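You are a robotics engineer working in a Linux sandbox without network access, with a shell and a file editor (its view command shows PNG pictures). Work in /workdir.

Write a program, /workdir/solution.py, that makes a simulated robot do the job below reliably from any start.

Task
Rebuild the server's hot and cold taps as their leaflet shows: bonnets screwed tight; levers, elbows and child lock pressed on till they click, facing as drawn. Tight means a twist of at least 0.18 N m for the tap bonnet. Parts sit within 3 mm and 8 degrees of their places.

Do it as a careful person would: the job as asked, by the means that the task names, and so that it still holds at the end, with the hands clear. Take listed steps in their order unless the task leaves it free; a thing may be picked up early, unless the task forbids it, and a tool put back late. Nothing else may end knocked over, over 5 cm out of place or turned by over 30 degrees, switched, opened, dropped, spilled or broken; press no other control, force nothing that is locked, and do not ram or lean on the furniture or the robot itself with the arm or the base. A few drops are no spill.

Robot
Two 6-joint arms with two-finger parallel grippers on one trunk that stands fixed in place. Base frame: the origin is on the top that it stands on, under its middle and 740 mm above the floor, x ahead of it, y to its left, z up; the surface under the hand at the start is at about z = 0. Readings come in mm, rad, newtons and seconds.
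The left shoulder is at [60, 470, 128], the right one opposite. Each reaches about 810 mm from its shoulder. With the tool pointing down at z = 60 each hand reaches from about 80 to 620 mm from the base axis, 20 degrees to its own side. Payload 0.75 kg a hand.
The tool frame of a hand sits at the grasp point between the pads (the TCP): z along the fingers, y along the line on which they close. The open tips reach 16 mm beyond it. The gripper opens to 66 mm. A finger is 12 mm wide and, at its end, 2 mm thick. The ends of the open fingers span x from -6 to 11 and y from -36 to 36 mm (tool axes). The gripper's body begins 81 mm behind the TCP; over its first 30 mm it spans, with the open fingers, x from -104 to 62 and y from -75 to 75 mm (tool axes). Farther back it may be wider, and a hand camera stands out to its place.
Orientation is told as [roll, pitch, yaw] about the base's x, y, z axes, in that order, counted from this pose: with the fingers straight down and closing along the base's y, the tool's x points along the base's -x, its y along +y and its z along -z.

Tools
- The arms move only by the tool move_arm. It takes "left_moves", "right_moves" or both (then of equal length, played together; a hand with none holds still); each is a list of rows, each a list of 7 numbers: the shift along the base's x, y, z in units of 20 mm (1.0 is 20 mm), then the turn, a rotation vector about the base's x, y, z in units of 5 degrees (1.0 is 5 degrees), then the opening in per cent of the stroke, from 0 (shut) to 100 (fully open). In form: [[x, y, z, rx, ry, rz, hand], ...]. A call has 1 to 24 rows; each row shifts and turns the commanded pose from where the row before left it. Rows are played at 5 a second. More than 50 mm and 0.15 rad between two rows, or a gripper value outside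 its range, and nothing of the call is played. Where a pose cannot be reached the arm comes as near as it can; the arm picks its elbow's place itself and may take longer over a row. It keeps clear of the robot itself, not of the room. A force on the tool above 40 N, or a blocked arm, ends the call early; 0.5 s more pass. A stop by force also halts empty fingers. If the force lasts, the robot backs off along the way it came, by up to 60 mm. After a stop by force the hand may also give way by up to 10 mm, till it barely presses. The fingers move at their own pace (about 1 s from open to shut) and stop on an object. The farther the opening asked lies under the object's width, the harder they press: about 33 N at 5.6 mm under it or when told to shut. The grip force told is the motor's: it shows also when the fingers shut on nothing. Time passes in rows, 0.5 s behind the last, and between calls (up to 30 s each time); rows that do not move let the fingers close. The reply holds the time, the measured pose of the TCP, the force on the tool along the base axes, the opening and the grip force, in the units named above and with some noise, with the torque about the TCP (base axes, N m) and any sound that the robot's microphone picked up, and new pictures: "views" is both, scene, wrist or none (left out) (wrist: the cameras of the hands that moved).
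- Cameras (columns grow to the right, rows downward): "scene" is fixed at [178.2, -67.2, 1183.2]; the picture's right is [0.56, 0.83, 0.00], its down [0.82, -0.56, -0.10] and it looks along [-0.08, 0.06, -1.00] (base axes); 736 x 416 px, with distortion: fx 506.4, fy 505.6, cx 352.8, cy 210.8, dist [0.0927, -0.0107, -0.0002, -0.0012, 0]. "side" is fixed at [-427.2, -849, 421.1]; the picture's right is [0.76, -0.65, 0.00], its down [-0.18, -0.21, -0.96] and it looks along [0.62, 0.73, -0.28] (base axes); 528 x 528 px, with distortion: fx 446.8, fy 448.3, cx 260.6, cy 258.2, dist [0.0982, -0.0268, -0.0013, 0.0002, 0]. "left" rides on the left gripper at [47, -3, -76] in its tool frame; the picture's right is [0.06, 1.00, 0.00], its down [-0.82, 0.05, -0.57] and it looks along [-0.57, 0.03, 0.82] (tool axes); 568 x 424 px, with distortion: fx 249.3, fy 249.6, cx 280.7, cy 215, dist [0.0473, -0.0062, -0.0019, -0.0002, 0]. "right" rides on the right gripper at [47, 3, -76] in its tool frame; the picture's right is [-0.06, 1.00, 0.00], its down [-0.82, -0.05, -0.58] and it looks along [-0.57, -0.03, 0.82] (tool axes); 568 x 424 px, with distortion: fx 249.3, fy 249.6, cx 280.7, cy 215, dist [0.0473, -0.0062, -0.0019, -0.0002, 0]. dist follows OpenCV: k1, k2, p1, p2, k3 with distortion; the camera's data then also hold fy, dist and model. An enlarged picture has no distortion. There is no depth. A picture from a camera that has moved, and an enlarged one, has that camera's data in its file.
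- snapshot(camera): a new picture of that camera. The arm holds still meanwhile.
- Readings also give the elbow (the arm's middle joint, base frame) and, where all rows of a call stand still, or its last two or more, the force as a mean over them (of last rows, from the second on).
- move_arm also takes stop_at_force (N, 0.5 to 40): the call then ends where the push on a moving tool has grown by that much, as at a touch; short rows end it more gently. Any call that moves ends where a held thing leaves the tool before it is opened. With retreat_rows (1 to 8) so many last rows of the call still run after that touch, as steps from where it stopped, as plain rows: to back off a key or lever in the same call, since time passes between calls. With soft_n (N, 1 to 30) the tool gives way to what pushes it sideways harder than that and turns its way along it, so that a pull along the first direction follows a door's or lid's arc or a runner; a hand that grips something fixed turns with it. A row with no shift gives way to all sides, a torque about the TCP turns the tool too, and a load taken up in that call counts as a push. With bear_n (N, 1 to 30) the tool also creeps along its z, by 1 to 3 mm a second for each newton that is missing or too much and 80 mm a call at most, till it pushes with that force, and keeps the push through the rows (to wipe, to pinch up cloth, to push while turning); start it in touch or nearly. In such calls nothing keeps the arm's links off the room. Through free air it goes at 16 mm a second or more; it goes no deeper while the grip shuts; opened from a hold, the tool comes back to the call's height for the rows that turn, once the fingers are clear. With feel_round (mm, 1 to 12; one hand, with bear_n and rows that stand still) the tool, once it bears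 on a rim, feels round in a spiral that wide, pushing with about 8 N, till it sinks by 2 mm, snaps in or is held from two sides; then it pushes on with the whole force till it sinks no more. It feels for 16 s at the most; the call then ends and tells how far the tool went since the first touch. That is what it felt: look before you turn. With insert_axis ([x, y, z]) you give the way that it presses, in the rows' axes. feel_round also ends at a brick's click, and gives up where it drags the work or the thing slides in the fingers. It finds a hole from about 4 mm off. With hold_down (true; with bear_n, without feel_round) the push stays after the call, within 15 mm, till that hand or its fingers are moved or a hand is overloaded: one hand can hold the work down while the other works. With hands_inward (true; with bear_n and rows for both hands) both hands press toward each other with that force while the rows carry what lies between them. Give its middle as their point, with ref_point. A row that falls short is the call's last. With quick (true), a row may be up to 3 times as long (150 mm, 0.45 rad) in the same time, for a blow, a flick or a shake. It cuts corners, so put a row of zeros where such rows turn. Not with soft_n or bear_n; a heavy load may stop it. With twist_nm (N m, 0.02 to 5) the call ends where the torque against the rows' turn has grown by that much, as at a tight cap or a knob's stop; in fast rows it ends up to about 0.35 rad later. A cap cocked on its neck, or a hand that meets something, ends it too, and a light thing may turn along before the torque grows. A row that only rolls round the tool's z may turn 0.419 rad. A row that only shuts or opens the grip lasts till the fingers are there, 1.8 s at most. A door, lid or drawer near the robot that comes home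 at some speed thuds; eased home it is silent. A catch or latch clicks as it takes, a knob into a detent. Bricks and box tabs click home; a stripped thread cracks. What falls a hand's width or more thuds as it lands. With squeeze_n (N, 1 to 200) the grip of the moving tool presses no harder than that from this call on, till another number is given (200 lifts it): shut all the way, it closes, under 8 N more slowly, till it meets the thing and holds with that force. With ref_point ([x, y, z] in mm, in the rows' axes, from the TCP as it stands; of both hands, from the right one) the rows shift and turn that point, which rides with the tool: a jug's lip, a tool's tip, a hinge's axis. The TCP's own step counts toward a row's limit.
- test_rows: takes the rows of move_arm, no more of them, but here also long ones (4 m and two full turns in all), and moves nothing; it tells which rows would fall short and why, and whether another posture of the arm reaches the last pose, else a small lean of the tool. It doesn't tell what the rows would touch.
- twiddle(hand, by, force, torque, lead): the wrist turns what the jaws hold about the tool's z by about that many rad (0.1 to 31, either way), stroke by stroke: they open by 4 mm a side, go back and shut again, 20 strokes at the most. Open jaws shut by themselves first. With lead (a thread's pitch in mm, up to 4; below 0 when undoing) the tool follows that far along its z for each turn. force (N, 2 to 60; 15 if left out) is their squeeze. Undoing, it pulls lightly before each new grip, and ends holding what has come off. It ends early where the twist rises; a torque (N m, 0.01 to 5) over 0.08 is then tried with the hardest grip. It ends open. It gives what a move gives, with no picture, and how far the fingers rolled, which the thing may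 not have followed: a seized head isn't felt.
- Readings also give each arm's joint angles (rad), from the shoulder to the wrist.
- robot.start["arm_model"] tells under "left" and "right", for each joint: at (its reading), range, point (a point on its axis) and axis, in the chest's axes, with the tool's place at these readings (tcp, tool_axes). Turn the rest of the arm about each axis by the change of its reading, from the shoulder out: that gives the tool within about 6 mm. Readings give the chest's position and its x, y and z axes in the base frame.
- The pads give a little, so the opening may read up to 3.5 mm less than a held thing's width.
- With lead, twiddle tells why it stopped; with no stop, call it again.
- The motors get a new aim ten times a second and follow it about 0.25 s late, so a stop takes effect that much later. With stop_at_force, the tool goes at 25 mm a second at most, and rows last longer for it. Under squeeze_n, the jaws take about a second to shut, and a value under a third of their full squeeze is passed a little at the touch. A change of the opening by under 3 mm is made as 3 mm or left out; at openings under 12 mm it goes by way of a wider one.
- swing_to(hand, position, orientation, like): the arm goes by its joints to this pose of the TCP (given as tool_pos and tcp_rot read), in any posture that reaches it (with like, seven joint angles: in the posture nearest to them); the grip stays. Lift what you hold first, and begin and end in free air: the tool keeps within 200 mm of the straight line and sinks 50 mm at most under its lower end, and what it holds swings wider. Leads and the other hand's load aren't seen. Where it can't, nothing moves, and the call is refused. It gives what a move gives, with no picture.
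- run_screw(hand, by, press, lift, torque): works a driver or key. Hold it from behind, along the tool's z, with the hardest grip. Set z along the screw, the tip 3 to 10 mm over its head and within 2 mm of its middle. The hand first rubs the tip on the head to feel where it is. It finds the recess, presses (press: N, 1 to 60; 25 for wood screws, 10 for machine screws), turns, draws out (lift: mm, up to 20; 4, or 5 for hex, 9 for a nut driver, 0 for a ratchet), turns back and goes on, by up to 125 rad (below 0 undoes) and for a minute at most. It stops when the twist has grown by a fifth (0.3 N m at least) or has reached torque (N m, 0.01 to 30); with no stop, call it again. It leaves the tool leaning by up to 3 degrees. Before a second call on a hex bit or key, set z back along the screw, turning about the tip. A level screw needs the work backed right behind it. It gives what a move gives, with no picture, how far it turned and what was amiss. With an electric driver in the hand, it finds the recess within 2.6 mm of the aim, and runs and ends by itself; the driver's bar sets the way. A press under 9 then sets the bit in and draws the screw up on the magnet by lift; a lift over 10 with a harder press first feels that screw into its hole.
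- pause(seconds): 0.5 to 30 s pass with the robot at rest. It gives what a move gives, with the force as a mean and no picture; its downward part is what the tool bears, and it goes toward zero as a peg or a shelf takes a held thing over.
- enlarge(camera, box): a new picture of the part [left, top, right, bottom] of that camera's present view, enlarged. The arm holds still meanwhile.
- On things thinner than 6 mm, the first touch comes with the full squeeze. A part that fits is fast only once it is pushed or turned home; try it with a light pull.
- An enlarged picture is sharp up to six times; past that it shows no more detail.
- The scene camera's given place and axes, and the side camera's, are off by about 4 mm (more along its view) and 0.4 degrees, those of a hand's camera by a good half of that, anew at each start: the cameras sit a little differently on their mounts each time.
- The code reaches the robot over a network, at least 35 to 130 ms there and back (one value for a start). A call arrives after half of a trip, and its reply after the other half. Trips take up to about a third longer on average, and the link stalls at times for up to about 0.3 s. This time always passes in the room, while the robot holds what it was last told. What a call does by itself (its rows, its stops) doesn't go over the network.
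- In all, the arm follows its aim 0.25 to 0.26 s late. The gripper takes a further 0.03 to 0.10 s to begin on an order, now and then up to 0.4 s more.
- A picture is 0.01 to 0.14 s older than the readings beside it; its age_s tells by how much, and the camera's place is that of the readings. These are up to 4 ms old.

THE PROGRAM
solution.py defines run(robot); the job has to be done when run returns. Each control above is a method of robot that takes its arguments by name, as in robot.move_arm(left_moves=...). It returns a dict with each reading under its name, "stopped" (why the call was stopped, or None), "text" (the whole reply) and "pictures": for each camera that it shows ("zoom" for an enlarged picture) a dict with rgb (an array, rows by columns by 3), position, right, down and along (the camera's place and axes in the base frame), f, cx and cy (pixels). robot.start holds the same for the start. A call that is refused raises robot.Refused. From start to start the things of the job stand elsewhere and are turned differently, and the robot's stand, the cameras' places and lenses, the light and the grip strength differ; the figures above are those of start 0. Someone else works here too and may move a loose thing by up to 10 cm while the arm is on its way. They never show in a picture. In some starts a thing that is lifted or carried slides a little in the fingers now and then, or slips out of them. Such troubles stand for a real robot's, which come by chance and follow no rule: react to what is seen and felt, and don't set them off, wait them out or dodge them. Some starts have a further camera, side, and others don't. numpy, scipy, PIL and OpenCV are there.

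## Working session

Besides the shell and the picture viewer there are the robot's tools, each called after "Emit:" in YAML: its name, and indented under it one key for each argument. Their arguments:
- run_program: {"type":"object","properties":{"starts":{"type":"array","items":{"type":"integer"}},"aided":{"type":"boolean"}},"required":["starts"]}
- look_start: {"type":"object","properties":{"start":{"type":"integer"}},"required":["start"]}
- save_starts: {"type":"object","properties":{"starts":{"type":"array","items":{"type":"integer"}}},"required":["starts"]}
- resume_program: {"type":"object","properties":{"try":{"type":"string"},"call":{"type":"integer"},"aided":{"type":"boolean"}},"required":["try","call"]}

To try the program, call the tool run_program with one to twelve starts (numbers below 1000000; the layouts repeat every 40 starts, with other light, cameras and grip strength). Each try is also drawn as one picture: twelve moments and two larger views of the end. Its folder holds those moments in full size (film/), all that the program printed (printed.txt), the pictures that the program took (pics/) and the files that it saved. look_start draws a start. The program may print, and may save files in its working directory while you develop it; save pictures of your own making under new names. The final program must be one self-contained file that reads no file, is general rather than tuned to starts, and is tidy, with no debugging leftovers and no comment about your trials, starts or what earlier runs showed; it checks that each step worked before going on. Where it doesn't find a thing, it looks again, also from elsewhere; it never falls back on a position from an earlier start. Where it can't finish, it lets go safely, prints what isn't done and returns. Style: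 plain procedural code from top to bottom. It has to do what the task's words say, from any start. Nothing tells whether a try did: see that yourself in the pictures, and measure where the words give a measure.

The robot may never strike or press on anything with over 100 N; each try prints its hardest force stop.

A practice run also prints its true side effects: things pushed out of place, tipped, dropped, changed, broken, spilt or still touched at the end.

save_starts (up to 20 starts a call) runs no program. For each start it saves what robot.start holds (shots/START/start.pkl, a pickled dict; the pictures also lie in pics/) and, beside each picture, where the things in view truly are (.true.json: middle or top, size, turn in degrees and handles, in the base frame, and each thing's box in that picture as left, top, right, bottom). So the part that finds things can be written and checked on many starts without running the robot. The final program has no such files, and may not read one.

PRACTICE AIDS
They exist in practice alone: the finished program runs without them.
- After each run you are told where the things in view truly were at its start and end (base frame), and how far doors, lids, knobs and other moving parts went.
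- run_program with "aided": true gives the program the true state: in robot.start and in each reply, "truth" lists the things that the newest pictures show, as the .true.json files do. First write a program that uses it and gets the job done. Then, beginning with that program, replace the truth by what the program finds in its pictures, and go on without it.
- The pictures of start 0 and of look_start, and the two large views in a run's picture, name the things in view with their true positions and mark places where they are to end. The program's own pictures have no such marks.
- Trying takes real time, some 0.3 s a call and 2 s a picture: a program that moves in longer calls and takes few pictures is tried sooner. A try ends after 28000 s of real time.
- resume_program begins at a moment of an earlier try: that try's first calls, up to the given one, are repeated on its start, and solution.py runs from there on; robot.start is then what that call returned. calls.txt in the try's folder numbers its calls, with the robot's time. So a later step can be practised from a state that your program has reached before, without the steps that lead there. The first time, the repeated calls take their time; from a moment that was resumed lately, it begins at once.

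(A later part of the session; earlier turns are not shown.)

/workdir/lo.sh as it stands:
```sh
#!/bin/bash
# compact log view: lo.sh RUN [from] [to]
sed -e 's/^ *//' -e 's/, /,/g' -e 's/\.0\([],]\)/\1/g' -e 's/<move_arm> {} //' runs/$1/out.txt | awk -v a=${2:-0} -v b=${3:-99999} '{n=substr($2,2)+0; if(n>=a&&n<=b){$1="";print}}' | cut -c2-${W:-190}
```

Emit:
run_program:
  starts: [1025,1028,1029,1034,1036,1037,1040,1041,1042,1046,1047,1052]
  aided: true

```text
start 1025: the program ran to its end; ended at 1457 s after 978 calls; force stops 0; side effects: none; picture: runs/053_start1025/film.png
truly, at the start (base frame, mm): valve cup middle [74.0, 159.0, 10.0], turned -91.0 degrees; valve stem middle [388.0, 183.0, 26.0], turned -140.0 degrees; valve spring middle [169.0, 234.0, 8.0], turned 22.0 degrees; sealing ring middle [289.0, 359.0, 21.0], turned -96.0 degrees; valve cup middle [385.0, -372.0, 10.0], turned -46.0 degrees; valve stem middle [219.0, -231.0, 26.0], turned -17.0 degrees; valve spring middle [109.0, 103.0, 8.0], turned 138.0 degrees; sealing ring middle [387.0, -267.0, 21.0], turned -117.0 degrees; tap bonnet middle [440.0, 191.0, 12.0], turned -129.0 degrees; red tap lever middle [205.0, -82.0, 13.0], turned -15.0 degrees; inlet elbow middle [144.0, 154.0, 8.0], turned -66.0 degrees; tap bonnet middle [236.0, -279.0, 12.0], turned -98.0 degrees; blue tap lever middle [171.0, 358.0, 10.0], turned -6.0 degrees; inlet elbow middle [208.0, 132.0, 8.0], turned 104.0 degrees; child lock button middle [450.0, -55.0, 7.0], turned -3.0 degrees; tap parts block middle [409.0, -224.0, 10.0], turned -117.0 degrees
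truly, at the end (base frame, mm): valve cup middle [292.0, 88.0, 60.0], turned -62.0 degrees; valve spring middle [292.0, 87.0, 81.0], turned 19.0 degrees; sealing ring middle [292.0, 88.0, 69.0], turned -104.0 degrees; valve cup middle [291.0, -8.0, 60.0], turned -7.0 degrees; valve stem middle [292.0, -8.0, 82.0], turned -18.0 degrees; valve spring middle [292.0, -8.0, 81.0], turned 169.0 degrees; sealing ring middle [291.0, -8.0, 69.0], turned -72.0 degrees; tap bonnet middle [292.0, 88.0, 83.0], turned 174.0 degrees; red tap lever middle [272.0, 89.0, 108.0], turned -92.0 degrees; inlet elbow middle [364.0, 88.0, 78.0], turned -92.0 degrees; tap bonnet middle [292.0, -8.0, 83.0], turned -82.0 degrees; blue tap lever middle [272.0, -8.0, 104.0], turned -89.0 degrees; inlet elbow middle [364.0, -8.0, 78.0], turned -88.0 degrees; child lock button middle [292.0, 88.0, 121.0], turned 27.0 degrees; tap parts block middle [284.0, 311.0, 10.0], turned -96.0 degrees; tap parts block middle [409.0, -224.0, 10.0], turned -117.0 degrees
Both taps are rebuilt.

start 1028: the program ran to its end; ended at 1628 s after 1020 calls; force stops 3, the hardest at 59 N; side effects: none; picture: runs/053_start1028/film.png
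truly, at the start (base frame, mm): valve cup middle [317.0, 204.0, 10.0], turned -70.0 degrees; valve stem middle [203.0, 165.0, 26.0], turned -93.0 degrees; valve spring middle [420.0, 321.0, 8.0], turned 113.0 degrees; sealing ring middle [389.0, 238.0, 21.0], turned -60.0 degrees; valve cup middle [195.0, -166.0, 10.0], turned 20.0 degrees; valve stem middle [472.0, -37.0, 26.0], turned 105.0 degrees; valve spring middle [154.0, -86.0, 8.0], turned 129.0 degrees; sealing ring middle [349.0, -344.0, 21.0], turned -109.0 degrees; tap bonnet middle [255.0, 196.0, 12.0], turned 58.0 degrees; red tap lever middle [213.0, -320.0, 13.0], turned 45.0 degrees; inlet elbow middle [171.0, -7.0, 8.0], turned 71.0 degrees; tap bonnet middle [122.0, -258.0, 12.0], turned -170.0 degrees; blue tap lever middle [263.0, -15.0, 10.0], turned -46.0 degrees; inlet elbow middle [498.0, -258.0, 8.0], turned 49.0 degrees; child lock button middle [302.0, -439.0, 7.0], turned 134.0 degrees; tap parts block middle [413.0, 197.0, 10.0], turned -60.0 degrees
truly, at the end (base frame, mm): valve cup middle [341.0, -12.0, 60.0], turned -82.0 degrees; valve stem middle [341.0, -12.0, 82.0], turned -97.0 degrees; valve spring middle [341.0, -12.0, 81.0], turned 99.0 degrees; sealing ring middle [342.0, -12.0, 69.0], turned -44.0 degrees; valve cup middle [342.0, -108.0, 60.0], turned 30.0 degrees; valve stem middle [342.0, -108.0, 82.0], turned 123.0 degrees; valve spring middle [343.0, -108.0, 81.0], turned 102.0 degrees; sealing ring middle [341.0, -108.0, 69.0], turned -63.0 degrees; tap bonnet middle [342.0, -12.0, 83.0], turned 58.0 degrees; red tap lever middle [322.0, -11.0, 108.0], turned -93.0 degrees; inlet elbow middle [414.0, -12.0, 78.0], turned -91.0 degrees; tap bonnet middle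 [342.0, -108.0, 83.0], turned 158.0 degrees; blue tap lever middle [321.0, -108.0, 104.0], turned -90.0 degrees; inlet elbow middle [414.0, -108.0, 78.0], turned -88.0 degrees; child lock button middle [342.0, -12.0, 122.0], turned -179.0 degrees; tap parts block middle [365.0, -299.0, 10.0], turned -109.0 degrees
Both taps are rebuilt.

start 1029: the program ran to its end; ended at 1332 s after 891 calls; force stops 0; side effects: none; picture: runs/053_start1029/film.png
truly, at the start (base frame, mm): valve cup middle [297.0, 280.0, 10.0], turned -84.0 degrees; valve stem middle [277.0, -129.0, 26.0], turned -148.0 degrees; valve spring middle [358.0, 146.0, 8.0], turned 99.0 degrees; sealing ring middle [226.0, 289.0, 21.0], turned -93.0 degrees; valve cup middle [191.0, -406.0, 10.0], turned -167.0 degrees; valve stem middle [277.0, -172.0, 26.0], turned -105.0 degrees; valve spring middle [206.0, -171.0, 8.0], turned -81.0 degrees; sealing ring middle [264.0, -334.0, 21.0], turned -106.0 degrees; tap bonnet middle [337.0, -10.0, 12.0], turned 58.0 degrees; red tap lever middle [130.0, -265.0, 13.0], turned 120.0 degrees; inlet elbow middle [14.0, 250.0, 8.0], turned 124.0 degrees; tap bonnet middle [353.0, -105.0, 12.0], turned -102.0 degrees; blue tap lever middle [27.0, 96.0, 10.0], turned -173.0 degrees; inlet elbow middle [50.0, -66.0, 8.0], turned 176.0 degrees; child lock button middle [-89.0, -215.0, 7.0], turned -162.0 degrees; tap leaflet middle [502.0, -67.0, 133.0], turned -86.0 degrees
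truly, at the end (base frame, mm): valve cup middle [192.0, 38.0, 60.0], turned -110.0 degrees; valve stem middle [192.0, 38.0, 82.0], turned -149.0 degrees; valve spring middle [192.0, 38.0, 81.0], turned 79.0 degrees; sealing ring middle [192.0, 39.0, 69.0], turned -107.0 degrees; valve cup middle [192.0, -58.0, 60.0], turned -129.0 degrees; valve stem middle [192.0, -58.0, 82.0], turned -91.0 degrees; valve spring middle [192.0, -60.0, 81.0], turned -85.0 degrees; sealing ring middle [191.0, -58.0, 69.0], turned -59.0 degrees; tap bonnet middle [192.0, 38.0, 83.0], turned 72.0 degrees; red tap lever middle [171.0, 38.0, 108.0], turned -90.0 degrees; inlet elbow middle [264.0, 38.0, 78.0], turned -88.0 degrees; tap bonnet middle [192.0, -58.0, 83.0], turned -73.0 degrees; blue tap lever middle [172.0, -58.0, 104.0], turned -91.0 degrees; inlet elbow middle [264.0, -58.0, 78.0], turned -89.0 degrees; child lock button middle [192.0, 38.0, 121.0], turned 152.0 degrees; tap parts block middle [277.0, -287.0, 10.0], turned -107.0 degrees
Both taps are rebuilt.

start 1034: the program ran to its end; ended at 1439 s after 951 calls; force stops 1, the hardest at 40 N; side effects: none; picture: runs/053_start1034/film.png
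truly, at the start (base frame, mm): valve cup middle [170.0, 39.0, 10.0], turned 102.0 degrees; valve stem middle [125.0, -44.0, 26.0], turned 81.0 degrees; valve spring middle [323.0, -58.0, 12.0], turned -79.0 degrees; sealing ring middle [384.0, 187.0, 21.0], turned -64.0 degrees; valve cup middle [241.0, -88.0, 10.0], turned 119.0 degrees; valve stem middle [196.0, -477.0, 26.0], turned 148.0 degrees; valve spring middle [415.0, -45.0, 8.0], turned -34.0 degrees; sealing ring middle [329.0, -330.0, 21.0], turned -99.0 degrees; tap bonnet middle [209.0, 187.0, 12.0], turned -104.0 degrees; red tap lever middle [441.0, -165.0, 13.0], turned 56.0 degrees; inlet elbow middle [161.0, -90.0, 8.0], turned 147.0 degrees; tap bonnet middle [470.0, -47.0, 12.0], turned 78.0 degrees; blue tap lever middle [379.0, 271.0, 10.0], turned -99.0 degrees; inlet elbow middle [337.0, -458.0, 8.0], turned 103.0 degrees; child lock button middle [175.0, -266.0, 7.0], turned 155.0 degrees; tap parts block middle [405.0, 143.0, 10.0], turned -64.0 degrees
truly, at the end (base frame, mm): valve cup middle [292.0, -109.0, 60.0], turned 104.0 degrees; valve stem middle [292.0, -12.0, 82.0], turned 53.0 degrees; valve spring middle [290.0, -109.0, 81.0], turned -98.0 degrees; sealing ring middle [292.0, -12.0, 69.0], turned -64.0 degrees; valve cup middle [292.0, -12.0, 60.0], turned -169.0 degrees; valve spring middle [293.0, -11.0, 81.0], turned 3.0 degrees; sealing ring middle [293.0, -108.0, 69.0], turned -64.0 degrees; tap bonnet middle [292.0, -12.0, 83.0], turned -105.0 degrees; red tap lever middle [272.0, -13.0, 108.0], turned -88.0 degrees; inlet elbow middle [364.0, -108.0, 78.0], turned -89.0 degrees; tap bonnet middle [292.0, -108.0, 83.0], turned 54.0 degrees; blue tap lever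 middle [271.0, -108.0, 104.0], turned -89.0 degrees; inlet elbow middle [364.0, -12.0, 78.0], turned -91.0 degrees; child lock button middle [292.0, -12.0, 122.0], turned 155.0 degrees; tap parts block middle [337.0, -282.0, 10.0], turned -98.0 degrees
Both taps are rebuilt.

start 1036: the program ran to its end; ended at 1654 s after 1058 calls; force stops 3, the hardest at 40 N; side effects: none; picture: runs/053_start1036/film.png
truly, at the start (base frame, mm): valve cup middle [274.0, 206.0, 10.0], turned 77.0 degrees; valve stem middle [431.0, 317.0, 26.0], turned -19.0 degrees; valve spring middle [157.0, 365.0, 8.0], turned 152.0 degrees; sealing ring middle [353.0, 298.0, 21.0], turned -83.0 degrees; valve cup middle [448.0, 52.0, 10.0], turned 144.0 degrees; valve stem middle [418.0, -111.0, 26.0], turned 177.0 degrees; valve spring middle [189.0, -281.0, 8.0], turned 96.0 degrees; sealing ring middle [311.0, -259.0, 21.0], turned -89.0 degrees; tap bonnet middle [333.0, 384.0, 12.0], turned -69.0 degrees; red tap lever middle [442.0, -26.0, 13.0], turned 57.0 degrees; inlet elbow middle [45.0, 270.0, 8.0], turned 174.0 degrees; tap bonnet middle [219.0, 111.0, 12.0], turned 149.0 degrees; blue tap lever middle [436.0, 112.0, 10.0], turned -127.0 degrees; inlet elbow middle [60.0, -151.0, 8.0], turned 176.0 degrees; child lock button middle [313.0, -364.0, 7.0], turned 81.0 degrees; tap parts block middle [310.0, -211.0, 10.0], turned -89.0 degrees
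truly, at the end (base frame, mm): valve cup middle [291.0, -8.0, 60.0], turned 52.0 degrees; valve stem middle [293.0, 88.0, 82.0], turned -75.0 degrees; valve spring middle [293.0, 88.0, 81.0], turned 128.0 degrees; sealing ring middle [292.0, 88.0, 69.0], turned -99.0 degrees; valve cup middle [292.0, 88.0, 60.0], turned 149.0 degrees; valve stem middle [291.0, -8.0, 82.0], turned -168.0 degrees; valve spring middle [291.0, -8.0, 81.0], turned 94.0 degrees; sealing ring middle [292.0, -9.0, 69.0], turned -41.0 degrees; tap bonnet middle [292.0, -8.0, 83.0], turned -128.0 degrees; red tap lever middle [149.0, 28.0, 12.0], turned 9.0 degrees; inlet elbow middle [364.0, 88.0, 78.0], turned -92.0 degrees; tap bonnet middle [292.0, 88.0, 83.0], turned 137.0 degrees; blue tap lever middle [272.0, -8.0, 104.0], turned -89.0 degrees; inlet elbow middle [364.0, -8.0, 78.0], turned -91.0 degrees; child lock button middle [292.0, 87.0, 106.0], turned 143.0 degrees; tap parts block middle [358.0, 251.0, 10.0], turned -83.0 degrees
Both taps are rebuilt.

start 1037: the program ran to its end; ended at 1367 s after 911 calls; force stops 0; side effects: none; picture: runs/053_start1037/film.png
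truly, at the start (base frame, mm): valve cup middle [255.0, -264.0, 10.0], turned 55.0 degrees; valve stem middle [153.0, -10.0, 26.0], turned 113.0 degrees; valve spring middle [135.0, 278.0, 8.0], turned 158.0 degrees; sealing ring middle [413.0, 243.0, 21.0], turned -73.0 degrees; valve cup middle [215.0, -308.0, 10.0], turned -175.0 degrees; valve stem middle [240.0, -405.0, 26.0], turned -160.0 degrees; valve spring middle [208.0, -243.0, 8.0], turned 138.0 degrees; sealing ring middle [406.0, -326.0, 21.0], turned -73.0 degrees; tap bonnet middle [432.0, 32.0, 12.0], turned 83.0 degrees; red tap lever middle [147.0, -61.0, 13.0], turned -115.0 degrees; inlet elbow middle [224.0, 95.0, 8.0], turned -160.0 degrees; tap bonnet middle [130.0, -206.0, 12.0], turned 60.0 degrees; blue tap lever middle [205.0, 189.0, 10.0], turned -102.0 degrees; inlet elbow middle [155.0, -312.0, 8.0], turned 61.0 degrees; child lock button middle [196.0, -466.0, 7.0], turned 11.0 degrees; tap parts block middle [427.0, 197.0, 10.0], turned -73.0 degrees
truly, at the end (base frame, mm): valve cup middle [292.0, -108.0, 60.0], turned 71.0 degrees; valve stem middle [292.0, -13.0, 82.0], turned 102.0 degrees; valve spring middle [292.0, -12.0, 81.0], turned 173.0 degrees; sealing ring middle [292.0, -12.0, 69.0], turned -90.0 degrees; valve cup middle [292.0, -12.0, 60.0], turned -156.0 degrees; valve stem middle [291.0, -108.0, 82.0], turned -114.0 degrees; valve spring middle [291.0, -108.0, 81.0], turned 116.0 degrees; sealing ring middle [291.0, -108.0, 69.0], turned -28.0 degrees; tap bonnet middle [292.0, -12.0, 83.0], turned 32.0 degrees; red tap lever middle [271.0, -12.0, 108.0], turned -90.0 degrees; inlet elbow middle [364.0, -12.0, 78.0], turned -91.0 degrees; tap bonnet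 middle [292.0, -108.0, 83.0], turned -14.0 degrees; blue tap lever middle [271.0, -108.0, 104.0], turned -90.0 degrees; inlet elbow middle [364.0, -108.0, 78.0], turned -89.0 degrees; child lock button middle [292.0, -12.0, 121.0], turned 144.0 degrees; tap parts block middle [392.0, -281.0, 10.0], turned -73.0 degrees
Both taps are rebuilt.

start 1040: the program ran to its end; ended at 1347 s after 897 calls; force stops 0; side effects: none; picture: runs/053_start1040/film.png
truly, at the start (base frame, mm): valve cup middle [96.0, 118.0, 10.0], turned -171.0 degrees; valve stem middle [361.0, 198.0, 26.0], turned 149.0 degrees; valve spring middle [339.0, 261.0, 8.0], turned 134.0 degrees; sealing ring middle [232.0, 350.0, 21.0], turned -78.0 degrees; valve cup middle [100.0, -5.0, 10.0], turned 144.0 degrees; valve stem middle [191.0, -127.0, 26.0], turned -122.0 degrees; valve spring middle [279.0, 195.0, 8.0], turned -139.0 degrees; sealing ring middle [286.0, -285.0, 21.0], turned -69.0 degrees; tap bonnet middle [28.0, 94.0, 12.0], turned 93.0 degrees; red tap lever middle [6.0, -300.0, 13.0], turned -27.0 degrees; inlet elbow middle [350.0, 362.0, 8.0], turned -113.0 degrees; tap bonnet middle [121.0, -113.0, 12.0], turned -75.0 degrees; blue tap lever middle [45.0, 306.0, 10.0], turned -4.0 degrees; inlet elbow middle [22.0, -90.0, 8.0], turned 131.0 degrees; child lock button middle [121.0, 62.0, 7.0], turned 55.0 degrees; tap parts block middle [269.0, -240.0, 10.0], turned -69.0 degrees
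truly, at the end (base frame, mm): valve cup middle [191.0, -8.0, 60.0], turned -151.0 degrees; valve stem middle [192.0, 88.0, 82.0], turned 117.0 degrees; valve spring middle [191.0, -8.0, 81.0], turned 77.0 degrees; sealing ring middle [192.0, 89.0, 69.0], turned -94.0 degrees; valve cup middle [192.0, 88.0, 60.0], turned 118.0 degrees; valve stem middle [191.0, -8.0, 82.0], turned -126.0 degrees; valve spring middle [192.0, 88.0, 81.0], turned -170.0 degrees; sealing ring middle [192.0, -7.0, 69.0], turned -25.0 degrees; tap bonnet middle [192.0, 88.0, 83.0], turned 93.0 degrees; red tap lever middle [171.0, 88.0, 108.0], turned -90.0 degrees; inlet elbow middle [264.0, -8.0, 78.0], turned -89.0 degrees; tap bonnet middle [192.0, -8.0, 83.0], turned -132.0 degrees; blue tap lever middle [172.0, -9.0, 104.0], turned -88.0 degrees; inlet elbow middle [264.0, 88.0, 78.0], turned -88.0 degrees; child lock button middle [192.0, 88.0, 121.0], turned 125.0 degrees; tap parts block middle [242.0, 303.0, 10.0], turned -78.0 degrees
Both taps are rebuilt.

start 1041: the program ran to its end; ended at 1399 s after 948 calls; force stops 0; side effects: none; picture: runs/053_start1041/film.png
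truly, at the start (base frame, mm): valve cup middle [84.0, 4.0, 10.0], turned -63.0 degrees; valve stem middle [80.0, 223.0, 26.0], turned 177.0 degrees; valve spring middle [272.0, 344.0, 8.0], turned -104.0 degrees; sealing ring middle [313.0, 256.0, 21.0], turned -113.0 degrees; valve cup middle [60.0, -257.0, 10.0], turned 123.0 degrees; valve stem middle [155.0, -33.0, 26.0], turned -91.0 degrees; valve spring middle [390.0, 34.0, 8.0], turned -84.0 degrees; sealing ring middle [314.0, -270.0, 21.0], turned -86.0 degrees; tap bonnet middle [101.0, -141.0, 12.0], turned -90.0 degrees; red tap lever middle [233.0, -227.0, 13.0], turned -35.0 degrees; inlet elbow middle [403.0, 186.0, 8.0], turned -8.0 degrees; tap bonnet middle [384.0, -244.0, 12.0], turned 160.0 degrees; blue tap lever middle [135.0, 173.0, 10.0], turned -129.0 degrees; inlet elbow middle [120.0, -295.0, 8.0], turned 172.0 degrees; child lock button middle [191.0, -377.0, 7.0], turned 14.0 degrees; tap leaflet middle [546.0, -7.0, 133.0], turned -91.0 degrees
truly, at the end (base frame, mm): valve cup middle [241.0, -58.0, 60.0], turned -25.0 degrees; valve stem middle [242.0, 38.0, 82.0], turned -154.0 degrees; valve spring middle [240.0, -58.0, 81.0], turned -133.0 degrees; sealing ring middle [243.0, 38.0, 69.0], turned -127.0 degrees; valve cup middle [242.0, 38.0, 60.0], turned 125.0 degrees; valve stem middle [241.0, -58.0, 82.0], turned -112.0 degrees; valve spring middle [242.0, 38.0, 81.0], turned -87.0 degrees; sealing ring middle [242.0, -59.0, 69.0], turned -38.0 degrees; tap bonnet middle [242.0, 38.0, 83.0], turned -120.0 degrees; red tap lever middle [222.0, 38.0, 108.0], turned -91.0 degrees; inlet elbow middle [314.0, 38.0, 78.0], turned -90.0 degrees; tap bonnet middle [242.0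, -58.0, 83.0], turned -166.0 degrees; blue tap lever middle [221.0, -59.0, 104.0], turned -88.0 degrees; inlet elbow middle [314.0, -58.0, 78.0], turned -92.0 degrees; child lock button middle [242.0, 38.0, 121.0], turned 29.0 degrees; tap parts block middle [311.0, -222.0, 10.0], turned -86.0 degrees
Both taps are rebuilt.

start 1042: the program ran to its end; ended at 1754 s after 1043 calls; force stops 0; side effects: none; picture: runs/053_start1042/film.png
truly, at the start (base frame, mm): valve cup middle [137.0, 130.0, 10.0], turned 4.0 degrees; valve stem middle [160.0, 291.0, 26.0], turned -81.0 degrees; valve spring middle [181.0, -32.0, 8.0], turned 55.0 degrees; sealing ring middle [354.0, 258.0, 21.0], turned -84.0 degrees; valve cup middle [426.0, -113.0, 10.0], turned -108.0 degrees; valve stem middle [506.0, -328.0, 26.0], turned 81.0 degrees; valve spring middle [351.0, -428.0, 8.0], turned 40.0 degrees; sealing ring middle [330.0, -284.0, 21.0], turned -102.0 degrees; tap bonnet middle [121.0, -7.0, 12.0], turned 118.0 degrees; red tap lever middle [166.0, -314.0, 13.0], turned -178.0 degrees; inlet elbow middle [379.0, 409.0, 8.0], turned 174.0 degrees; tap bonnet middle [453.0, 108.0, 12.0], turned 33.0 degrees; blue tap lever middle [181.0, -130.0, 10.0], turned -35.0 degrees; inlet elbow middle [439.0, -48.0, 8.0], turned 140.0 degrees; child lock button middle [239.0, -346.0, 7.0], turned -19.0 degrees; tap parts block middle [340.0, -237.0, 10.0], turned -102.0 degrees
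truly, at the end (base frame, mm): valve cup middle [292.0, 38.0, 60.0], turned 15.0 degrees; valve stem middle [292.0, 38.0, 82.0], turned -80.0 degrees; valve spring middle [292.0, 38.0, 81.0], turned 70.0 degrees; sealing ring middle [292.0, 38.0, 69.0], turned -94.0 degrees; valve cup middle [292.0, -58.0, 60.0], turned -95.0 degrees; valve stem middle [292.0, -58.0, 82.0], turned 129.0 degrees; valve spring middle [293.0, -59.0, 81.0], turned 83.0 degrees; sealing ring middle [291.0, -58.0, 69.0], turned -56.0 degrees; tap bonnet middle [292.0, -58.0, 83.0], turned 95.0 degrees; red tap lever middle [272.0, 38.0, 108.0], turned -91.0 degrees; inlet elbow middle [364.0, 38.0, 78.0], turned -87.0 degrees; tap bonnet middle [292.0, 38.0, 83.0], turned 17.0 degrees; blue tap lever middle [271.0, -58.0, 104.0], turned -91.0 degrees; inlet elbow middle [364.0, -58.0, 78.0], turned -89.0 degrees; child lock button middle [292.0, 38.0, 122.0], turned -5.0 degrees; tap parts block middle [340.0, -237.0, 10.0], turned -102.0 degrees
Both taps are rebuilt.

start 1046: the program ran to its end; ended at 1345 s after 885 calls; force stops 0; side effects: none; picture: runs/053_start1046/film.png
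truly, at the start (base frame, mm): valve cup middle [378.0, 65.0, 10.0], turned 74.0 degrees; valve stem middle [149.0, -106.0, 26.0], turned -179.0 degrees; valve spring middle [365.0, 190.0, 8.0], turned -38.0 degrees; sealing ring middle [300.0, 284.0, 21.0], turned -116.0 degrees; valve cup middle [42.0, -147.0, 10.0], turned -127.0 degrees; valve stem middle [370.0, 133.0, 26.0], turned -46.0 degrees; valve spring middle [215.0, -389.0, 8.0], turned -117.0 degrees; sealing ring middle [217.0, -296.0, 21.0], turned -94.0 degrees; tap bonnet middle [415.0, 10.0, 12.0], turned 98.0 degrees; red tap lever middle [128.0, -203.0, 13.0], turned -116.0 degrees; inlet elbow middle [122.0, 204.0, 8.0], turned -20.0 degrees; tap bonnet middle [409.0, -358.0, 12.0], turned 129.0 degrees; blue tap lever middle [386.0, -97.0, 10.0], turned 50.0 degrees; inlet elbow middle [313.0, -164.0, 8.0], turned -12.0 degrees; child lock button middle [162.0, 6.0, 7.0], turned 80.0 degrees; tap parts block middle [221.0, -249.0, 10.0], turned -94.0 degrees
truly, at the end (base frame, mm): valve cup middle [242.0, 38.0, 60.0], turned 51.0 degrees; valve stem middle [242.0, -58.0, 82.0], turned 166.0 degrees; valve spring middle [241.0, 38.0, 81.0], turned -67.0 degrees; sealing ring middle [242.0, 38.0, 69.0], turned -132.0 degrees; valve cup middle [242.0, -58.0, 60.0], turned -152.0 degrees; valve stem middle [242.0, 38.0, 82.0], turned -62.0 degrees; valve spring middle [241.0, -57.0, 81.0], turned -86.0 degrees; sealing ring middle [241.0, -59.0, 69.0], turned -61.0 degrees; tap bonnet middle [242.0, 38.0, 83.0], turned 28.0 degrees; red tap lever middle [222.0, 37.0, 108.0], turned -89.0 degrees; inlet elbow middle [314.0, 38.0, 78.0], turned -91.0 degrees; tap bonnet middle [242.0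, -58.0, 83.0], turned 175.0 degrees; blue tap lever middle [221.0, -58.0, 104.0], turned -89.0 degrees; inlet elbow middle [314.0, -58.0, 78.0], turned -90.0 degrees; child lock button middle [242.0, 38.0, 121.0], turned 138.0 degrees; tap parts block middle [221.0, -249.0, 10.0], turned -94.0 degrees
Both taps are rebuilt.

start 1047: the program ran to its end; ended at 1322 s after 883 calls; force stops 0; side effects: none; picture: runs/053_start1047/film.png
truly, at the start (base frame, mm): valve cup middle [66.0, 206.0, 10.0], turned 124.0 degrees; valve stem middle [314.0, 200.0, 26.0], turned -116.0 degrees; valve spring middle [209.0, 404.0, 8.0], turned -6.0 degrees; sealing ring middle [342.0, 362.0, 21.0], turned -97.0 degrees; valve cup middle [171.0, -272.0, 10.0], turned -142.0 degrees; valve stem middle [374.0, -46.0, 26.0], turned 0.0 degrees; valve spring middle [62.0, -269.0, 8.0], turned -26.0 degrees; sealing ring middle [296.0, -256.0, 21.0], turned -92.0 degrees; tap bonnet middle [108.0, 75.0, 12.0], turned -32.0 degrees; red tap lever middle [14.0, -160.0, 13.0], turned 107.0 degrees; inlet elbow middle [381.0, 142.0, 8.0], turned -23.0 degrees; tap bonnet middle [233.0, -385.0, 12.0], turned -156.0 degrees; blue tap lever middle [202.0, 316.0, 10.0], turned -126.0 degrees; inlet elbow middle [421.0, -132.0, 8.0], turned 164.0 degrees; child lock button middle [147.0, -98.0, 7.0], turned -65.0 degrees; tap parts block middle [337.0, 314.0, 10.0], turned -97.0 degrees
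truly, at the end (base frame, mm): valve cup middle [242.0, 88.0, 60.0], turned 153.0 degrees; valve stem middle [242.0, 88.0, 82.0], turned -135.0 degrees; valve spring middle [242.0, 88.0, 81.0], turned -38.0 degrees; sealing ring middle [242.0, 89.0, 69.0], turned -126.0 degrees; valve cup middle [242.0, -8.0, 60.0], turned -133.0 degrees; valve stem middle [242.0, -7.0, 82.0], turned 16.0 degrees; valve spring middle [242.0, -8.0, 81.0], turned -38.0 degrees; sealing ring middle [242.0, -9.0, 69.0], turned -61.0 degrees; tap bonnet middle [242.0, 88.0, 83.0], turned 0.0 degrees; red tap lever middle [221.0, 88.0, 108.0], turned -90.0 degrees; inlet elbow middle [314.0, 88.0, 78.0], turned -90.0 degrees; tap bonnet middle [242.0, -8.0, 83.0], turned -126.0 degrees; blue tap lever middle [222.0, -8.0, 104.0], turned -91.0 degrees; inlet elbow middle [314.0, -8.0, 78.0], turned -87.0 degrees; child lock button middle [242.0, 88.0, 121.0], turned -52.0 degrees; tap parts block middle [337.0, 314.0, 10.0], turned -97.0 degrees
Both taps are rebuilt.

start 1052: the program ran to its end; ended at 1444 s after 981 calls; force stops 1, the hardest at 40 N; side effects: none; picture: runs/053_start1052/film.png
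truly, at the start (base frame, mm): valve cup middle [370.0, 149.0, 10.0], turned -44.0 degrees; valve stem middle [475.0, 237.0, 26.0], turned -108.0 degrees; valve spring middle [270.0, 9.0, 12.0], turned 53.0 degrees; sealing ring middle [251.0, 315.0, 21.0], turned -69.0 degrees; valve cup middle [346.0, -154.0, 10.0], turned -13.0 degrees; valve stem middle [2.0, -215.0, 26.0], turned 23.0 degrees; valve spring middle [201.0, -371.0, 8.0], turned -116.0 degrees; sealing ring middle [261.0, -275.0, 21.0], turned -76.0 degrees; tap bonnet middle [69.0, 79.0, 12.0], turned 121.0 degrees; red tap lever middle [146.0, -69.0, 13.0], turned 152.0 degrees; inlet elbow middle [134.0, 63.0, 8.0], turned 100.0 degrees; tap bonnet middle [71.0, -70.0, 12.0], turned 107.0 degrees; blue tap lever middle [94.0, 319.0, 10.0], turned -156.0 degrees; inlet elbow middle [156.0, -228.0, 8.0], turned 51.0 degrees; child lock button middle [255.0, -362.0, 7.0], turned 48.0 degrees; tap leaflet middle [497.0, -117.0, 133.0], turned -96.0 degrees
truly, at the end (base frame, mm): valve cup middle [242.0, 38.0, 60.0], turned -70.0 degrees; valve spring middle [244.0, 39.0, 81.0], turned 23.0 degrees; sealing ring middle [242.0, 39.0, 69.0], turned -85.0 degrees; valve cup middle [242.0, -58.0, 60.0], turned -4.0 degrees; valve stem middle [242.0, -58.0, 82.0], turned -18.0 degrees; valve spring middle [242.0, -59.0, 81.0], turned -90.0 degrees; sealing ring middle [242.0, -58.0, 69.0], turned -43.0 degrees; tap bonnet middle [242.0, -58.0, 83.0], turned 136.0 degrees; red tap lever middle [222.0, 38.0, 108.0], turned -89.0 degrees; inlet elbow middle [314.0, 38.0, 78.0], turned -90.0 degrees; tap bonnet middle [242.0, 38.0, 83.0], turned 62.0 degrees; blue tap lever middle [221.0, -59.0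, 104.0], turned -88.0 degrees; inlet elbow middle [314.0, -58.0, 78.0], turned -91.0 degrees; child lock button middle [242.0, 38.0, 121.0], turned 95.0 degrees; tap parts block middle [268.0, 270.0, 10.0], turned -69.0 degrees; tap parts block middle [249.0, -229.0, 10.0], turned -76.0 degrees
Both taps are rebuilt.
```

```bash
cd /workdir && grep -n "STEP" runs/053_start1036/out.txt | tail -4; N=$(grep "STEP red lever" runs/053_start1036/out.txt | sed 's/.*#\([0-9]*\).*/\1/'); W=175 ./lo.sh 053_start1036 $N | grep -v "look True"
```

```text
150: 881.1 #615 STEP elbow cpu 77
216:1244.7 #810 STEP red lever cpu 171
235:1362.3 #869 STEP blue lever cpu 205
251:1427.2 #915 STEP lock cpu 209
#810 INSPECT elbow -1 True q0.77 col0.75 [-0.3,-0.1,-0.1] tilt0 turn0 us q0.67 [-0.2,-0.3,1.5] pic120 TRUE [364,-8] z[64,92] yaw-91 tilt0
#810 STEP red lever cpu 171
#813 closer red lever[448,-28,13] q0.83 -> ['red lever[450,-28,14] q1.04n'] pic121
#813 == red lever[450,-28,14] q1.04n side 1 right cost 4.5 1.7 sort [0,-22,0] q [0.7,1,0.7,0.4,1.4,-1.6]
#821 grip w21.1 f11.2 miss [0.3,0.3]
#824 held q0.81 w21.1 d [0.3,0.1,0.4] [0,-1,1] pic124
#827 held q0.87 w21.1 d [0.2,-0.1,0.1] [0,2,0] pic125
#830 held q0.88 w20.7 d [-0,0,-0] [0,0,0] pic126
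#833 lowered True us q0.65 [0.2,0.3,-0.3] from [-0.4,0.1,-0.3] to [-0.3,-0.7,-1.4] dF [4,16,7] w20.7 lean 23
#839 INSPECT red lever 1 True q0.79 col0.92 [-0.1,0.2,1.7] tilt5 turn61 us q0.67 [0.2,0.6,0.6] pic127 TRUE [282,69] z[92,124] yaw-29 tilt6
#848 down on red lever left h10.7 roll-61 True us q0.74 [0.6,-0.4,0.3]
#851 twist -61..-122 lag 0.004 w21.8 [-0.23,-0.11,-0.01] [-0.3,-0.8,0.4]
#857 INSPECT red lever 1 True q0.92 col1.00 [0.3,-0.1,1.1] tilt5 turn0 us q0.75 [0.1,-0.6,0.7] pic128 TRUE [271,88] z[92,124] yaw-91 tilt6
#863 down on red lever left h22.8 roll0 True us q0.75 [0.2,-0.2,0.2]
#865 heard: snap
#865 play True tipz 111.9 [-0.4,-1,5.2]
#866 PRESSED red lever True clicked True
#869 INSPECT red lever 1 True q0.89 col1.00 [0.2,-0.3,-1.3] tilt0 turn0 us q0.75 [0.1,-0.1,1.1] pic129 TRUE [271,88] z[95,121] yaw-90 tilt0
#869 STEP blue lever cpu 205
#872 closer blue lever[442,110,9] q0.90 -> ['blue lever[445,110,9] q1.11n'] pic130
#872 == blue lever[445,110,9] q1.11n side -1 left cost 0.4 0.2 sort [0,0,0] q [-0.8,0.8,1,0,1.3,0.2]
#880 grip w21.1 f13.1 miss [0.7,0.5]
#883 held q0.89 w21.1 d [0.6,0.2,0.8] [0,0,0] pic133
#886 held q0.93 w21.1 d [0.1,-0,-0.1] [0,0,0] pic134
#889 held q0.92 w20.7 d [-0,-0,-0] [0,0,0] pic135
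#893 lowered True us q0.82 [-0.4,-0.6,-0.6] from [-0.1,-0.1,1.2] to [0.3,-0.9,2.5] dF [-4,9,-3] w20.7 lean 0
#899 INSPECT blue lever -1 True q0.91 col0.84 [0.6,0,1.4] tilt5 turn1 us q0.70 [-0.4,-0.3,-0] pic136 TRUE [271,-8] z[92,117] yaw-89 tilt6
#909 down on blue lever right h22.8 roll0 True us q0.79 [-0.4,0.2,0.9]
#911 heard: snap
#911 play True tipz 112.7 [-3.8,-6.7,2.6]
#912 PRESSED blue lever True clicked True
#915 INSPECT blue lever -1 True q0.91 col1.00 [-0.3,0.1,-1.1] tilt0 turn1 us q0.73 [-0.2,0.4,3.9] pic137 TRUE [272,-8] z[95,114] yaw-89 tilt0
#915 STEP lock cpu 209
#918 closer lock[319,-365,7] q0.80 -> ['lock[316,-365,7] q1.04n'] pic138
#918 == lock[316,-365,7] q1.04n side 1 right cost 1.8 0.6 sort [0,-15,0] q [0.4,-0.1,2.5,-0.1,0.5,0.2]
#928 grip w17.0 f9.7 miss [1.4,0.7]
#931 held q0.92 w17.0 d [-0.1,0,0.6] [0,0,0] pic141
#934 held q0.85 w17.0 d [0.4,-0,-0.7] [0,0,0] pic142
#937 held q0.83 w16.7 d [-0.1,0.1,0] [0,0,0] pic143
#941 lowered True us q0.68 [0.5,0.1,-0.3] from [-0.1,-0.1,0.2] to [-0.3,0.9,3.2] dF [12,28,5] w16.7 lean 15
#941 STUCK lock 3.2 attempt 0
#945 held q0.85 w16.7 d [0.2,-0,-0.3] [0,1,0] pic144
#948 held q0.86 w16.7 d [-0.1,0,0.2] [0,0,0] pic145
#954 <move_arm> {'bear_n': 6,'feel_round': 4,'insert_axis': [0,0,-1]} the right tool went since the first touch: [-0.9,4.4,-5.8] | heard: pop
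#954 FELT lock clicked False w16.7
#964 INSPECT lock 1 True q0.55 col0.38 [-9.2,-0.4,5.5] tilt23 turn0 us q0.71 [0.5,0,0.8] pic146 TRUE [280,88] z[116,137] yaw-171 tilt23
#964 == lock[288,87,126] q1.50 up0.9n side 1 left cost 0.6 0.3 sort [0,15,0] q [-1.1,0.3,1.4,0.2,1.4,-0.9]
#975 grip w17.0 f9.2 miss [0.1,0.7]
#978 held q0.87 w17.0 d [-0.2,0.2,0.3] [0,0,0] pic149
#981 held q0.90 w17.0 d [0,-0.1,0.1] [0,0,0] pic150
#984 held q0.90 w16.7 d [-0,0.1,0] [0,0,0] pic151
#991 lowered True us q0.75 [0.1,-0.2,0.2] from [0.2,-0,-0.5] to [0.6,1.7,3.9] dF [4,-6,16] w16.7 lean 14
#991 STUCK lock 3.9 attempt 0
#995 held q0.91 w16.7 d [0,-0,0.1] [0,0,0] pic152
#998 held q0.92 w16.7 d [-0,0,-0.1] [0,0,0] pic153
#1004 <move_arm> {'bear_n': 6,'feel_round': 4,'insert_axis': [0,0,-1]} the left tool went since the first touch: [3.6,-2.9,-1.4]
#1004 FELT lock clicked False w16.7
#1011 INSPECT lock 1 True q0.70 col0.87 [0.8,1.3,0.4] tilt0 turn0 us q0.73 [0.2,-0.1,0.6] pic154 TRUE [294,89] z[97,116] yaw145 tilt12
#1016 down on lock left h17.6 roll0 True us q0.79 [-0,-0.4,0.2]
#1018 play True tipz 113.5 [-0.5,2.1,-3.5]
#1019 play True tipz 110.9 [-3.7,2.8,-3.6]
#1020 play True tipz 113.2 [-2,3.7,-4.6]
#1021 stopped in row 5 (left hand): the force on the tool passed its limit at 40 N [cmd=meas]
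#1021 play False tipz 109.8 [-2.2,2.9,3]
#1023 PRESSED lock True clicked False
#1026 INSPECT lock 1 True q0.70 col0.90 [-0.3,-0.2,0.2] tilt0 turn0 us q0.70 [0.1,-0.5,0.8] pic155 TRUE [292,88] z[99,113] yaw145 tilt0
#1031 down on lock left h17.6 roll0 True us q0.78 [0.3,-0.5,0.8]
#1033 play True tipz 110.4 [-2.3,4.2,-3.9]
#1034 play True tipz 111.3 [-3.4,4.7,-5.4]
#1035 play True tipz 112.7 [-3.1,5.1,-3.7]
#1036 stopped in row 5 (left hand): the force on the tool passed its limit at 40 N [cmd=meas]
#1036 play False tipz 109.5 [-2.8,2.9,3.3]
#1038 PRESSED lock True clicked False
#1041 INSPECT lock 1 True q0.70 col0.86 [0.4,0.6,2.9] tilt0 turn0 us q0.72 [-0,-0.4,0.6] pic156 TRUE [293,87] z[99,113] yaw144 tilt0
#1046 down on lock left h17.6 roll0 True us q0.77 [0.1,-0.3,0.4]
#1048 play True tipz 110.5 [-3,4.4,-3.6]
#1049 play True tipz 110.3 [0,0.9,-1]
#1050 play True tipz 112.1 [-3.8,7.1,-4.2]
#1051 stopped in row 5 (left hand): the force on the tool passed its limit at 40 N [cmd=meas]
#1051 play False tipz 109.5 [-1.6,1.7,4.6]
#1053 PRESSED lock True clicked False
#1056 INSPECT lock 1 True q0.70 col1.00 [-0.5,0.8,-2.8] tilt0 turn0 us q0.72 [0,-0.5,1.1] pic157 TRUE [292,87] z[99,113] yaw143 tilt0
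#1056 ASSEMBLED None
#1058 END cpu 217
```

```bash
cd /workdir && grep -c "PRESSED.*clicked True" runs/053*/out.txt | tr '\n' ' '; grep "PRESSED.*clicked False" runs/053*/out.txt; python an.py 053 150 | grep -v "^$" | cut -c1-160
```

```text
runs/053_start1025/out.txt:5 runs/053_start1028/out.txt:4 runs/053_start1029/out.txt:5 runs/053_start1034/out.txt:5 runs/053_start1036/out.txt:4 runs/053_start1037/out.txt:5 runs/053_start1040/out.txt:5 runs/053_start1041/out.txt:5 runs/053_start1042/out.txt:5 runs/053_start1046/out.txt:5 runs/053_start1047/out.txt:5 runs/053_start1052/out.txt:5 runs/053_start1036/out.txt:1602.7 #1023   PRESSED lock True clicked False
runs/053_start1036/out.txt:1623.9 #1038   PRESSED lock True clicked False
runs/053_start1036/out.txt:1645.1 #1053   PRESSED lock True clicked False
053_start1025 1457.1 #978 END cpu 173
  elbow #621 INSPECT elbow 1 True q0.80 col0.93 [-0.7,0.4,2] tilt0 turn-5 pic95 TRUE [364,87] z[65,93] yaw-95 tilt0
  elbow #700 held q0.47 w16.4 d [0,0.1,0] [-1,0,0] pic108
  blue l #793 left hand OOR: row 2 (row 2: the arm would meet the robot's body; short by 5.0 mm and 0.0 rad)
  blue l #795 MOVE FAILED
  blue l #800 left hand OOR: row 9 (row 9: the arm would meet the robot's body; short by 11.0 mm and 0.0 rad)
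  blue l #802 MOVE FAILED
  lock #890 INSPECT lock 1 False q1.00 col0.00 [0,-0,0] tilt0 turn0 pic140 TRUE [450,-55] z[0,14] yaw-3 tilt0
  lock #932 SEARCHED ['lock'] missing [] ['lock[448,-54,7] q0.70n']
053_start1028 1627.8 #1020 END cpu 238
  elbow #692 held q0.49 w17.0 d [-0.1,0,-0] [0,0,0] pic89
  elbow #701 held q0.49 w17.0 d [-0.2,0,0.2] [0,0,0] pic91
  blue l #883 stopped in row 16 (left hand): the force on the tool passed its limit at 43 N [cmd=meas]
  blue l #885 MOVE FAILED
  blue l #894 stopped in row 12 (right hand): the force on the tool passed its limit at 59 N [cmd=meas]
  blue l #896 MOVE FAILED
053_start1029 1331.7 #891 END cpu 182
  elbow #703 held q0.47 w16.3 d [-0.1,-0.1,-0.1] [2,0,1] pic115
  blue l #816 INSPECT blue lever -1 True q0.90 col0.62 [0.2,-0,1.4] tilt6 turn4 pic133 TRUE [171,-60] z[92,117] yaw-85 tilt6
053_start1034 1438.5 #951 END cpu 201
  stem #161 HOOKED True [273,-59,11] TRUE [268,-59] z[4,20] yaw-79 tilt0
  elbow #639 INSPECT elbow -1 True q0.83 col0.98 [-0.6,-0.1,1.6] tilt0 turn-4 pic104 TRUE [364,-109] z[65,93] yaw-95 tilt0
  elbow #745 INSPECT elbow 1 True q0.81 col0.92 [-0.2,-0.3,1.8] tilt0 turn4 pic123 TRUE [364,-11] z[65,93] yaw-86 tilt0
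  red le #804 INSPECT red lever 1 True q0.86 col1.00 [0.1,0.4,1.1] tilt5 turn5 pic132 TRUE [271,-14] z[92,124] yaw-85 tilt6
  blue l #870 INSPECT blue lever -1 True q0.93 col1.00 [0.2,-0.3,1.6] tilt6 turn-45 pic141 TRUE [277,-93] z[91,117] yaw-136 tilt6
053_start1036 1653.6 #1058 END cpu 217
  elbow #674 FELT elbow clicked False w16.7
  elbow #681 INSPECT elbow 1 True q0.86 col0.81 [-0.6,0.2,1.8] tilt0 turn-16 pic99 TRUE [363,85] z[65,93] yaw-107 tilt0
  red le #839 INSPECT red lever 1 True q0.79 col0.92 [-0.1,0.2,1.7] tilt5 turn61 pic127 TRUE [282,69] z[92,124] yaw-29 tilt6
  lock #954 FELT lock clicked False w16.7
  lock #964 INSPECT lock 1 True q0.55 col0.38 [-9.2,-0.4,5.5] tilt23 turn0 pic146 TRUE [280,88] z[116,137] yaw-171 tilt23
  lock #1004 FELT lock clicked False w16.7
  lock #1021 stopped in row 5 (left hand): the force on the tool passed its limit at 40 N [cmd=meas]
  lock #1023 PRESSED lock True clicked False
  lock #1036 stopped in row 5 (left hand): the force on the tool passed its limit at 40 N [cmd=meas]
  lock #1038 PRESSED lock True clicked False
053_start1037 1367.1 #911 END cpu 158
  elbow #580 held q0.64 w31.2 d [-0.1,0.2,1.5] [1,5,1] pic89
  elbow #634 held q0.48 w16.5 d [-0.1,-0,0.1] [1,0,1] pic101
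  blue l #840 INSPECT blue lever -1 True q0.92 col1.00 [0.3,-0.4,1.6] tilt6 turn-49 pic133 TRUE [279,-92] z[92,117] yaw-140 tilt6
053_start1040 1347.4 #897 END cpu 180
  elbow #730 held q0.48 w16.6 d [0,-0.3,0.2] [0,0,-1] pic114
  red le #779 INSPECT red lever 1 True q0.86 col1.00 [0.2,0.1,1.4] tilt5 turn-26 pic123 TRUE [173,97] z[92,124] yaw-116 tilt6
053_start1041 1398.9 #948 END cpu 174
  elbow #683 held q0.46 w16.8 d [0.6,-0.1,-0.8] [0,-1,0] pic101
  elbow #690 held q0.48 w16.8 d [0.4,-0.1,-0.5] [0,1,0] pic102
  elbow #696 FELT elbow clicked False w16.8
  elbow #703 INSPECT elbow -1 True q0.84 col0.99 [-0.7,-0,1.7] tilt0 turn-7 pic104 TRUE [314,-59] z[65,93] yaw-98 tilt0
053_start1042 1754.0 #1043 END cpu 265
  elbow #696 look False q0.17 col0.07 d [0,0,0] pic82
  elbow #697 MOVE FAILED
  elbow #780 INSPECT elbow -1 False q1.00 col0.00 [-0,0,0] tilt0 turn0 pic97 TRUE [364,38] z[64,92] yaw-87 tilt0
  elbow #797 SEARCHED ['elbow'] missing [] ['elbow[427,-122,10] q0.85 up-0.0']
  elbow #870 held q0.48 w16.5 d [-0.2,-0.1,0.2] [1,0,1] pic113
053_start1046 1344.9 #885 END cpu 181
  elbow #638 held q0.44 w16.6 d [-0.2,-0.1,0.3] [1,0,0] pic102
053_start1047 1322.1 #883 END cpu 139
  elbow #712 held q0.48 w16.5 d [0.4,0,-0.5] [-1,-1,0] pic110
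053_start1052 1444.3 #981 END cpu 178
  stem #145 HOOKED True [221,-12,11] TRUE [219,-10] z[4,20] yaw50 tilt0
  bonnet #503 held q0.77 w35.6 d [0.9,-0.1,3.5] [1,-1,0] pic84
  bonnet #618 stopped in row 1 (right hand): the force on the tool passed its limit at 40 N [cmd=meas]
  red le #846 INSPECT red lever 1 True q0.90 col0.99 [0.4,0.1,0.5] tilt5 turn4 pic130 TRUE [221,36] z[91,124] yaw-86 tilt6
  blue l #903 INSPECT blue lever -1 True q0.90 col0.84 [0.2,-0.1,1.5] tilt6 turn-4 pic139 TRUE [221,-56] z[92,117] yaw-95 tilt6
  lock #948 held q0.81 w17.2 d [0.1,-0,2.7] [0,0,0] pic145
```

```bash
cd /workdir && W=185 ./lo.sh 053_start1028 868 1020 | grep -v "held q0.[6-9]"; cat sc.py
```

```text
#871 down on red lever right h22.8 roll0 True us q0.72 [-0.5,-0.4,-0.4]
#873 play True tipz 114.6 [-3.5,-5.8,-4.9]
#874 heard: snap
#874 play True tipz 113.5 [-0.8,-1.6,-2.9]
#875 PRESSED red lever True clicked True
#878 INSPECT red lever 1 True q0.82 col1.00 [-0.2,0.5,-1.2] tilt0 turn-2 us q0.69 [0,0.3,0.1] pic120 TRUE [322,-11] z[95,121] yaw-93 tilt0
#878 STEP blue lever cpu 170
#878 == blue lever[265,-15,9] q1.05n side None left cost 7.3 2.2 sort [0,30,0] q [-1.3,0.8,1.1,0.5,1.4,1.2]
#883 stopped in row 16 (left hand): the force on the tool passed its limit at 43 N [cmd=meas]
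#885 MOVE FAILED
#892 closer blue lever[265,-15,9] q1.05 -> ['blue lever[265,-15,9] q1.07n'] pic121
#892 == blue lever[265,-15,9] q1.07n side None right cost 9.0 3.7 sort [0,-30,0] q [1.3,0.5,1.7,-0.6,0.7,1.2]
#894 stopped in row 12 (right hand): the force on the tool passed its limit at 59 N [cmd=meas]
#896 MOVE FAILED
#903 closer blue lever[265,-15,9] q1.07 -> ['blue lever[265,-17,9] q1.14n'] pic122
#903 == blue lever[265,-17,9] q1.14n side None left cost 13.2 5.4 sort [0,-52,0] q [-1.4,1.2,0.6,0.8,1.9,-2.1]
#906 look True q0.90 col0.71 d [-1.1,-0.3,-1.2] pic123
#908 look True q0.89 col0.52 d [-0.2,-0.2,0.2] pic124
#913 grip w21.4 f12.9 miss [0.4,0.1]
#926 put down [190,-218,0] TRUE [181,-200] z[0,19] yaw-149 tilt0
#932 closer blue lever[180,-200,10] q1.00 -> ['blue lever[182,-199,10] q1.02n'] pic127
#932 == blue lever[182,-199,10] q1.02n side -1 right cost 1.0 0.8 sort [0,8,0] q [1,-0,2.3,0.2,0.8,1.6]
#935 look True q0.90 col1.00 d [0.3,0.1,0.2] pic128
#937 look True q0.87 col1.00 d [-0.1,-0.3,-0.1] pic129
#939 grip w21.0 f12.9 miss [0.8,0.6]
#955 lowered True us q0.65 [-0.5,1.1,0.5] from [-1,-1.3,-2.3] to [-0.8,-0.6,1.6] dF [-5,-6,2] w20.6 lean 6
#961 INSPECT blue lever -1 True q0.89 col1.00 [0.5,0.5,0.6] tilt6 turn0 us q0.72 [-0.6,0,0.5] pic133 TRUE [321,-108] z[92,117] yaw-90 tilt6
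#968 down on blue lever right h22.8 roll0 True us q0.77 [-0.1,-0,-0.1]
#970 heard: snap
#970 play True tipz 112.4 [-0.2,-2.8,4.4]
#971 PRESSED blue lever True clicked True
#974 INSPECT blue lever -1 True q0.86 col1.00 [-0.1,0.2,-1.6] tilt0 turn0 us q0.73 [-0.1,0,-0.1] pic134 TRUE [321,-108] z[95,114] yaw-90 tilt0
#974 STEP lock cpu 236
#977 closer lock[303,-440,7] q0.89 -> ['lock[302,-442,7] q1.12n'] pic135
#977 == lock[302,-442,7] q1.12n side 1 right cost 0.6 0.3 sort [0,0,0] q [0.1,-0.1,2.4,0,0.8,-0.1]
#980 look True q0.93 col1.00 d [-0.2,0.1,0.3] pic136
#982 look True q0.85 col1.00 d [-0.3,0,0] pic137
#984 grip w17.2 f9.8 miss [0.8,0.5]
#1000 lowered True us q0.78 [-0.5,-0.2,-0.2] from [0.6,0.6,1.8] to [0.1,0.3,1.8] dF [10,15,8] w16.6 lean 0
#1006 INSPECT lock 1 True q0.82 col0.88 [-0.3,0.2,1.6] tilt0 turn0 us q0.81 [-0.6,0.1,-0.8] pic141 TRUE [342,-12] z[115,129] yaw-179 tilt0
#1012 down on lock right h17.6 roll0 True us q0.73 [-0.5,-0.3,-0.5]
#1014 heard: snap
#1014 play True tipz 129.5 [1.4,1.4,-1.3]
#1015 PRESSED lock True clicked True
#1018 INSPECT lock 1 True q0.83 col0.89 [-0.5,-0.4,1.5] tilt0 turn0 us q0.79 [-0.3,-0,-0.5] pic142 TRUE [342,-12] z[115,129] yaw-179 tilt0
#1018 ASSEMBLED None
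#1020 END cpu 238
"""dev: show calls a..b of a run"""
import sys,harness as H,numpy as np
run,a,b=sys.argv[1],int(sys.argv[2]),int(sys.argv[3]); pat=sys.argv[4:] 
for n,(name,kw,r) in enumerate(H.read_calls('runs/'+run)):
    if n>b: break
    if n<a: continue
    hand=next((h for h in('left','right') if h+'_moves' in kw or kw.get('hand')==h or kw.get('camera')==h),None) or globals().get('last','left'); last=hand
    rows=np.array(kw.get(hand+'_moves',np.zeros((0,7))))
    T=[(t['name'].split()[-1],[int(x) for x in t['centre']],t['tilt']) for t in r.get('truth') or [] if any(p in t['name'] for p in pat)] if isinstance(r,dict) else ''
    if name in('enlarge','snapshot'): print(n,name,kw['camera'],T); continue
    print(n,'%.1f'%r['time'],name,hand,len(rows),'sum',(rows[:,:3].sum(0)*20).round().astype(int).tolist(),'open',rows[-1:,6].round(1).tolist(),{k:v for k,v in kw.items() if k in('squeeze_n',)},'pos',np.round(r[hand+'_tool_pos']).astype(int).tolist(),'w',r[hand+'_width'],'f',r[hand+'_gripper_force'],'F',np.round(r[hand+'_ft_force']).astype(int).tolist(),H.extra(r),T)
```

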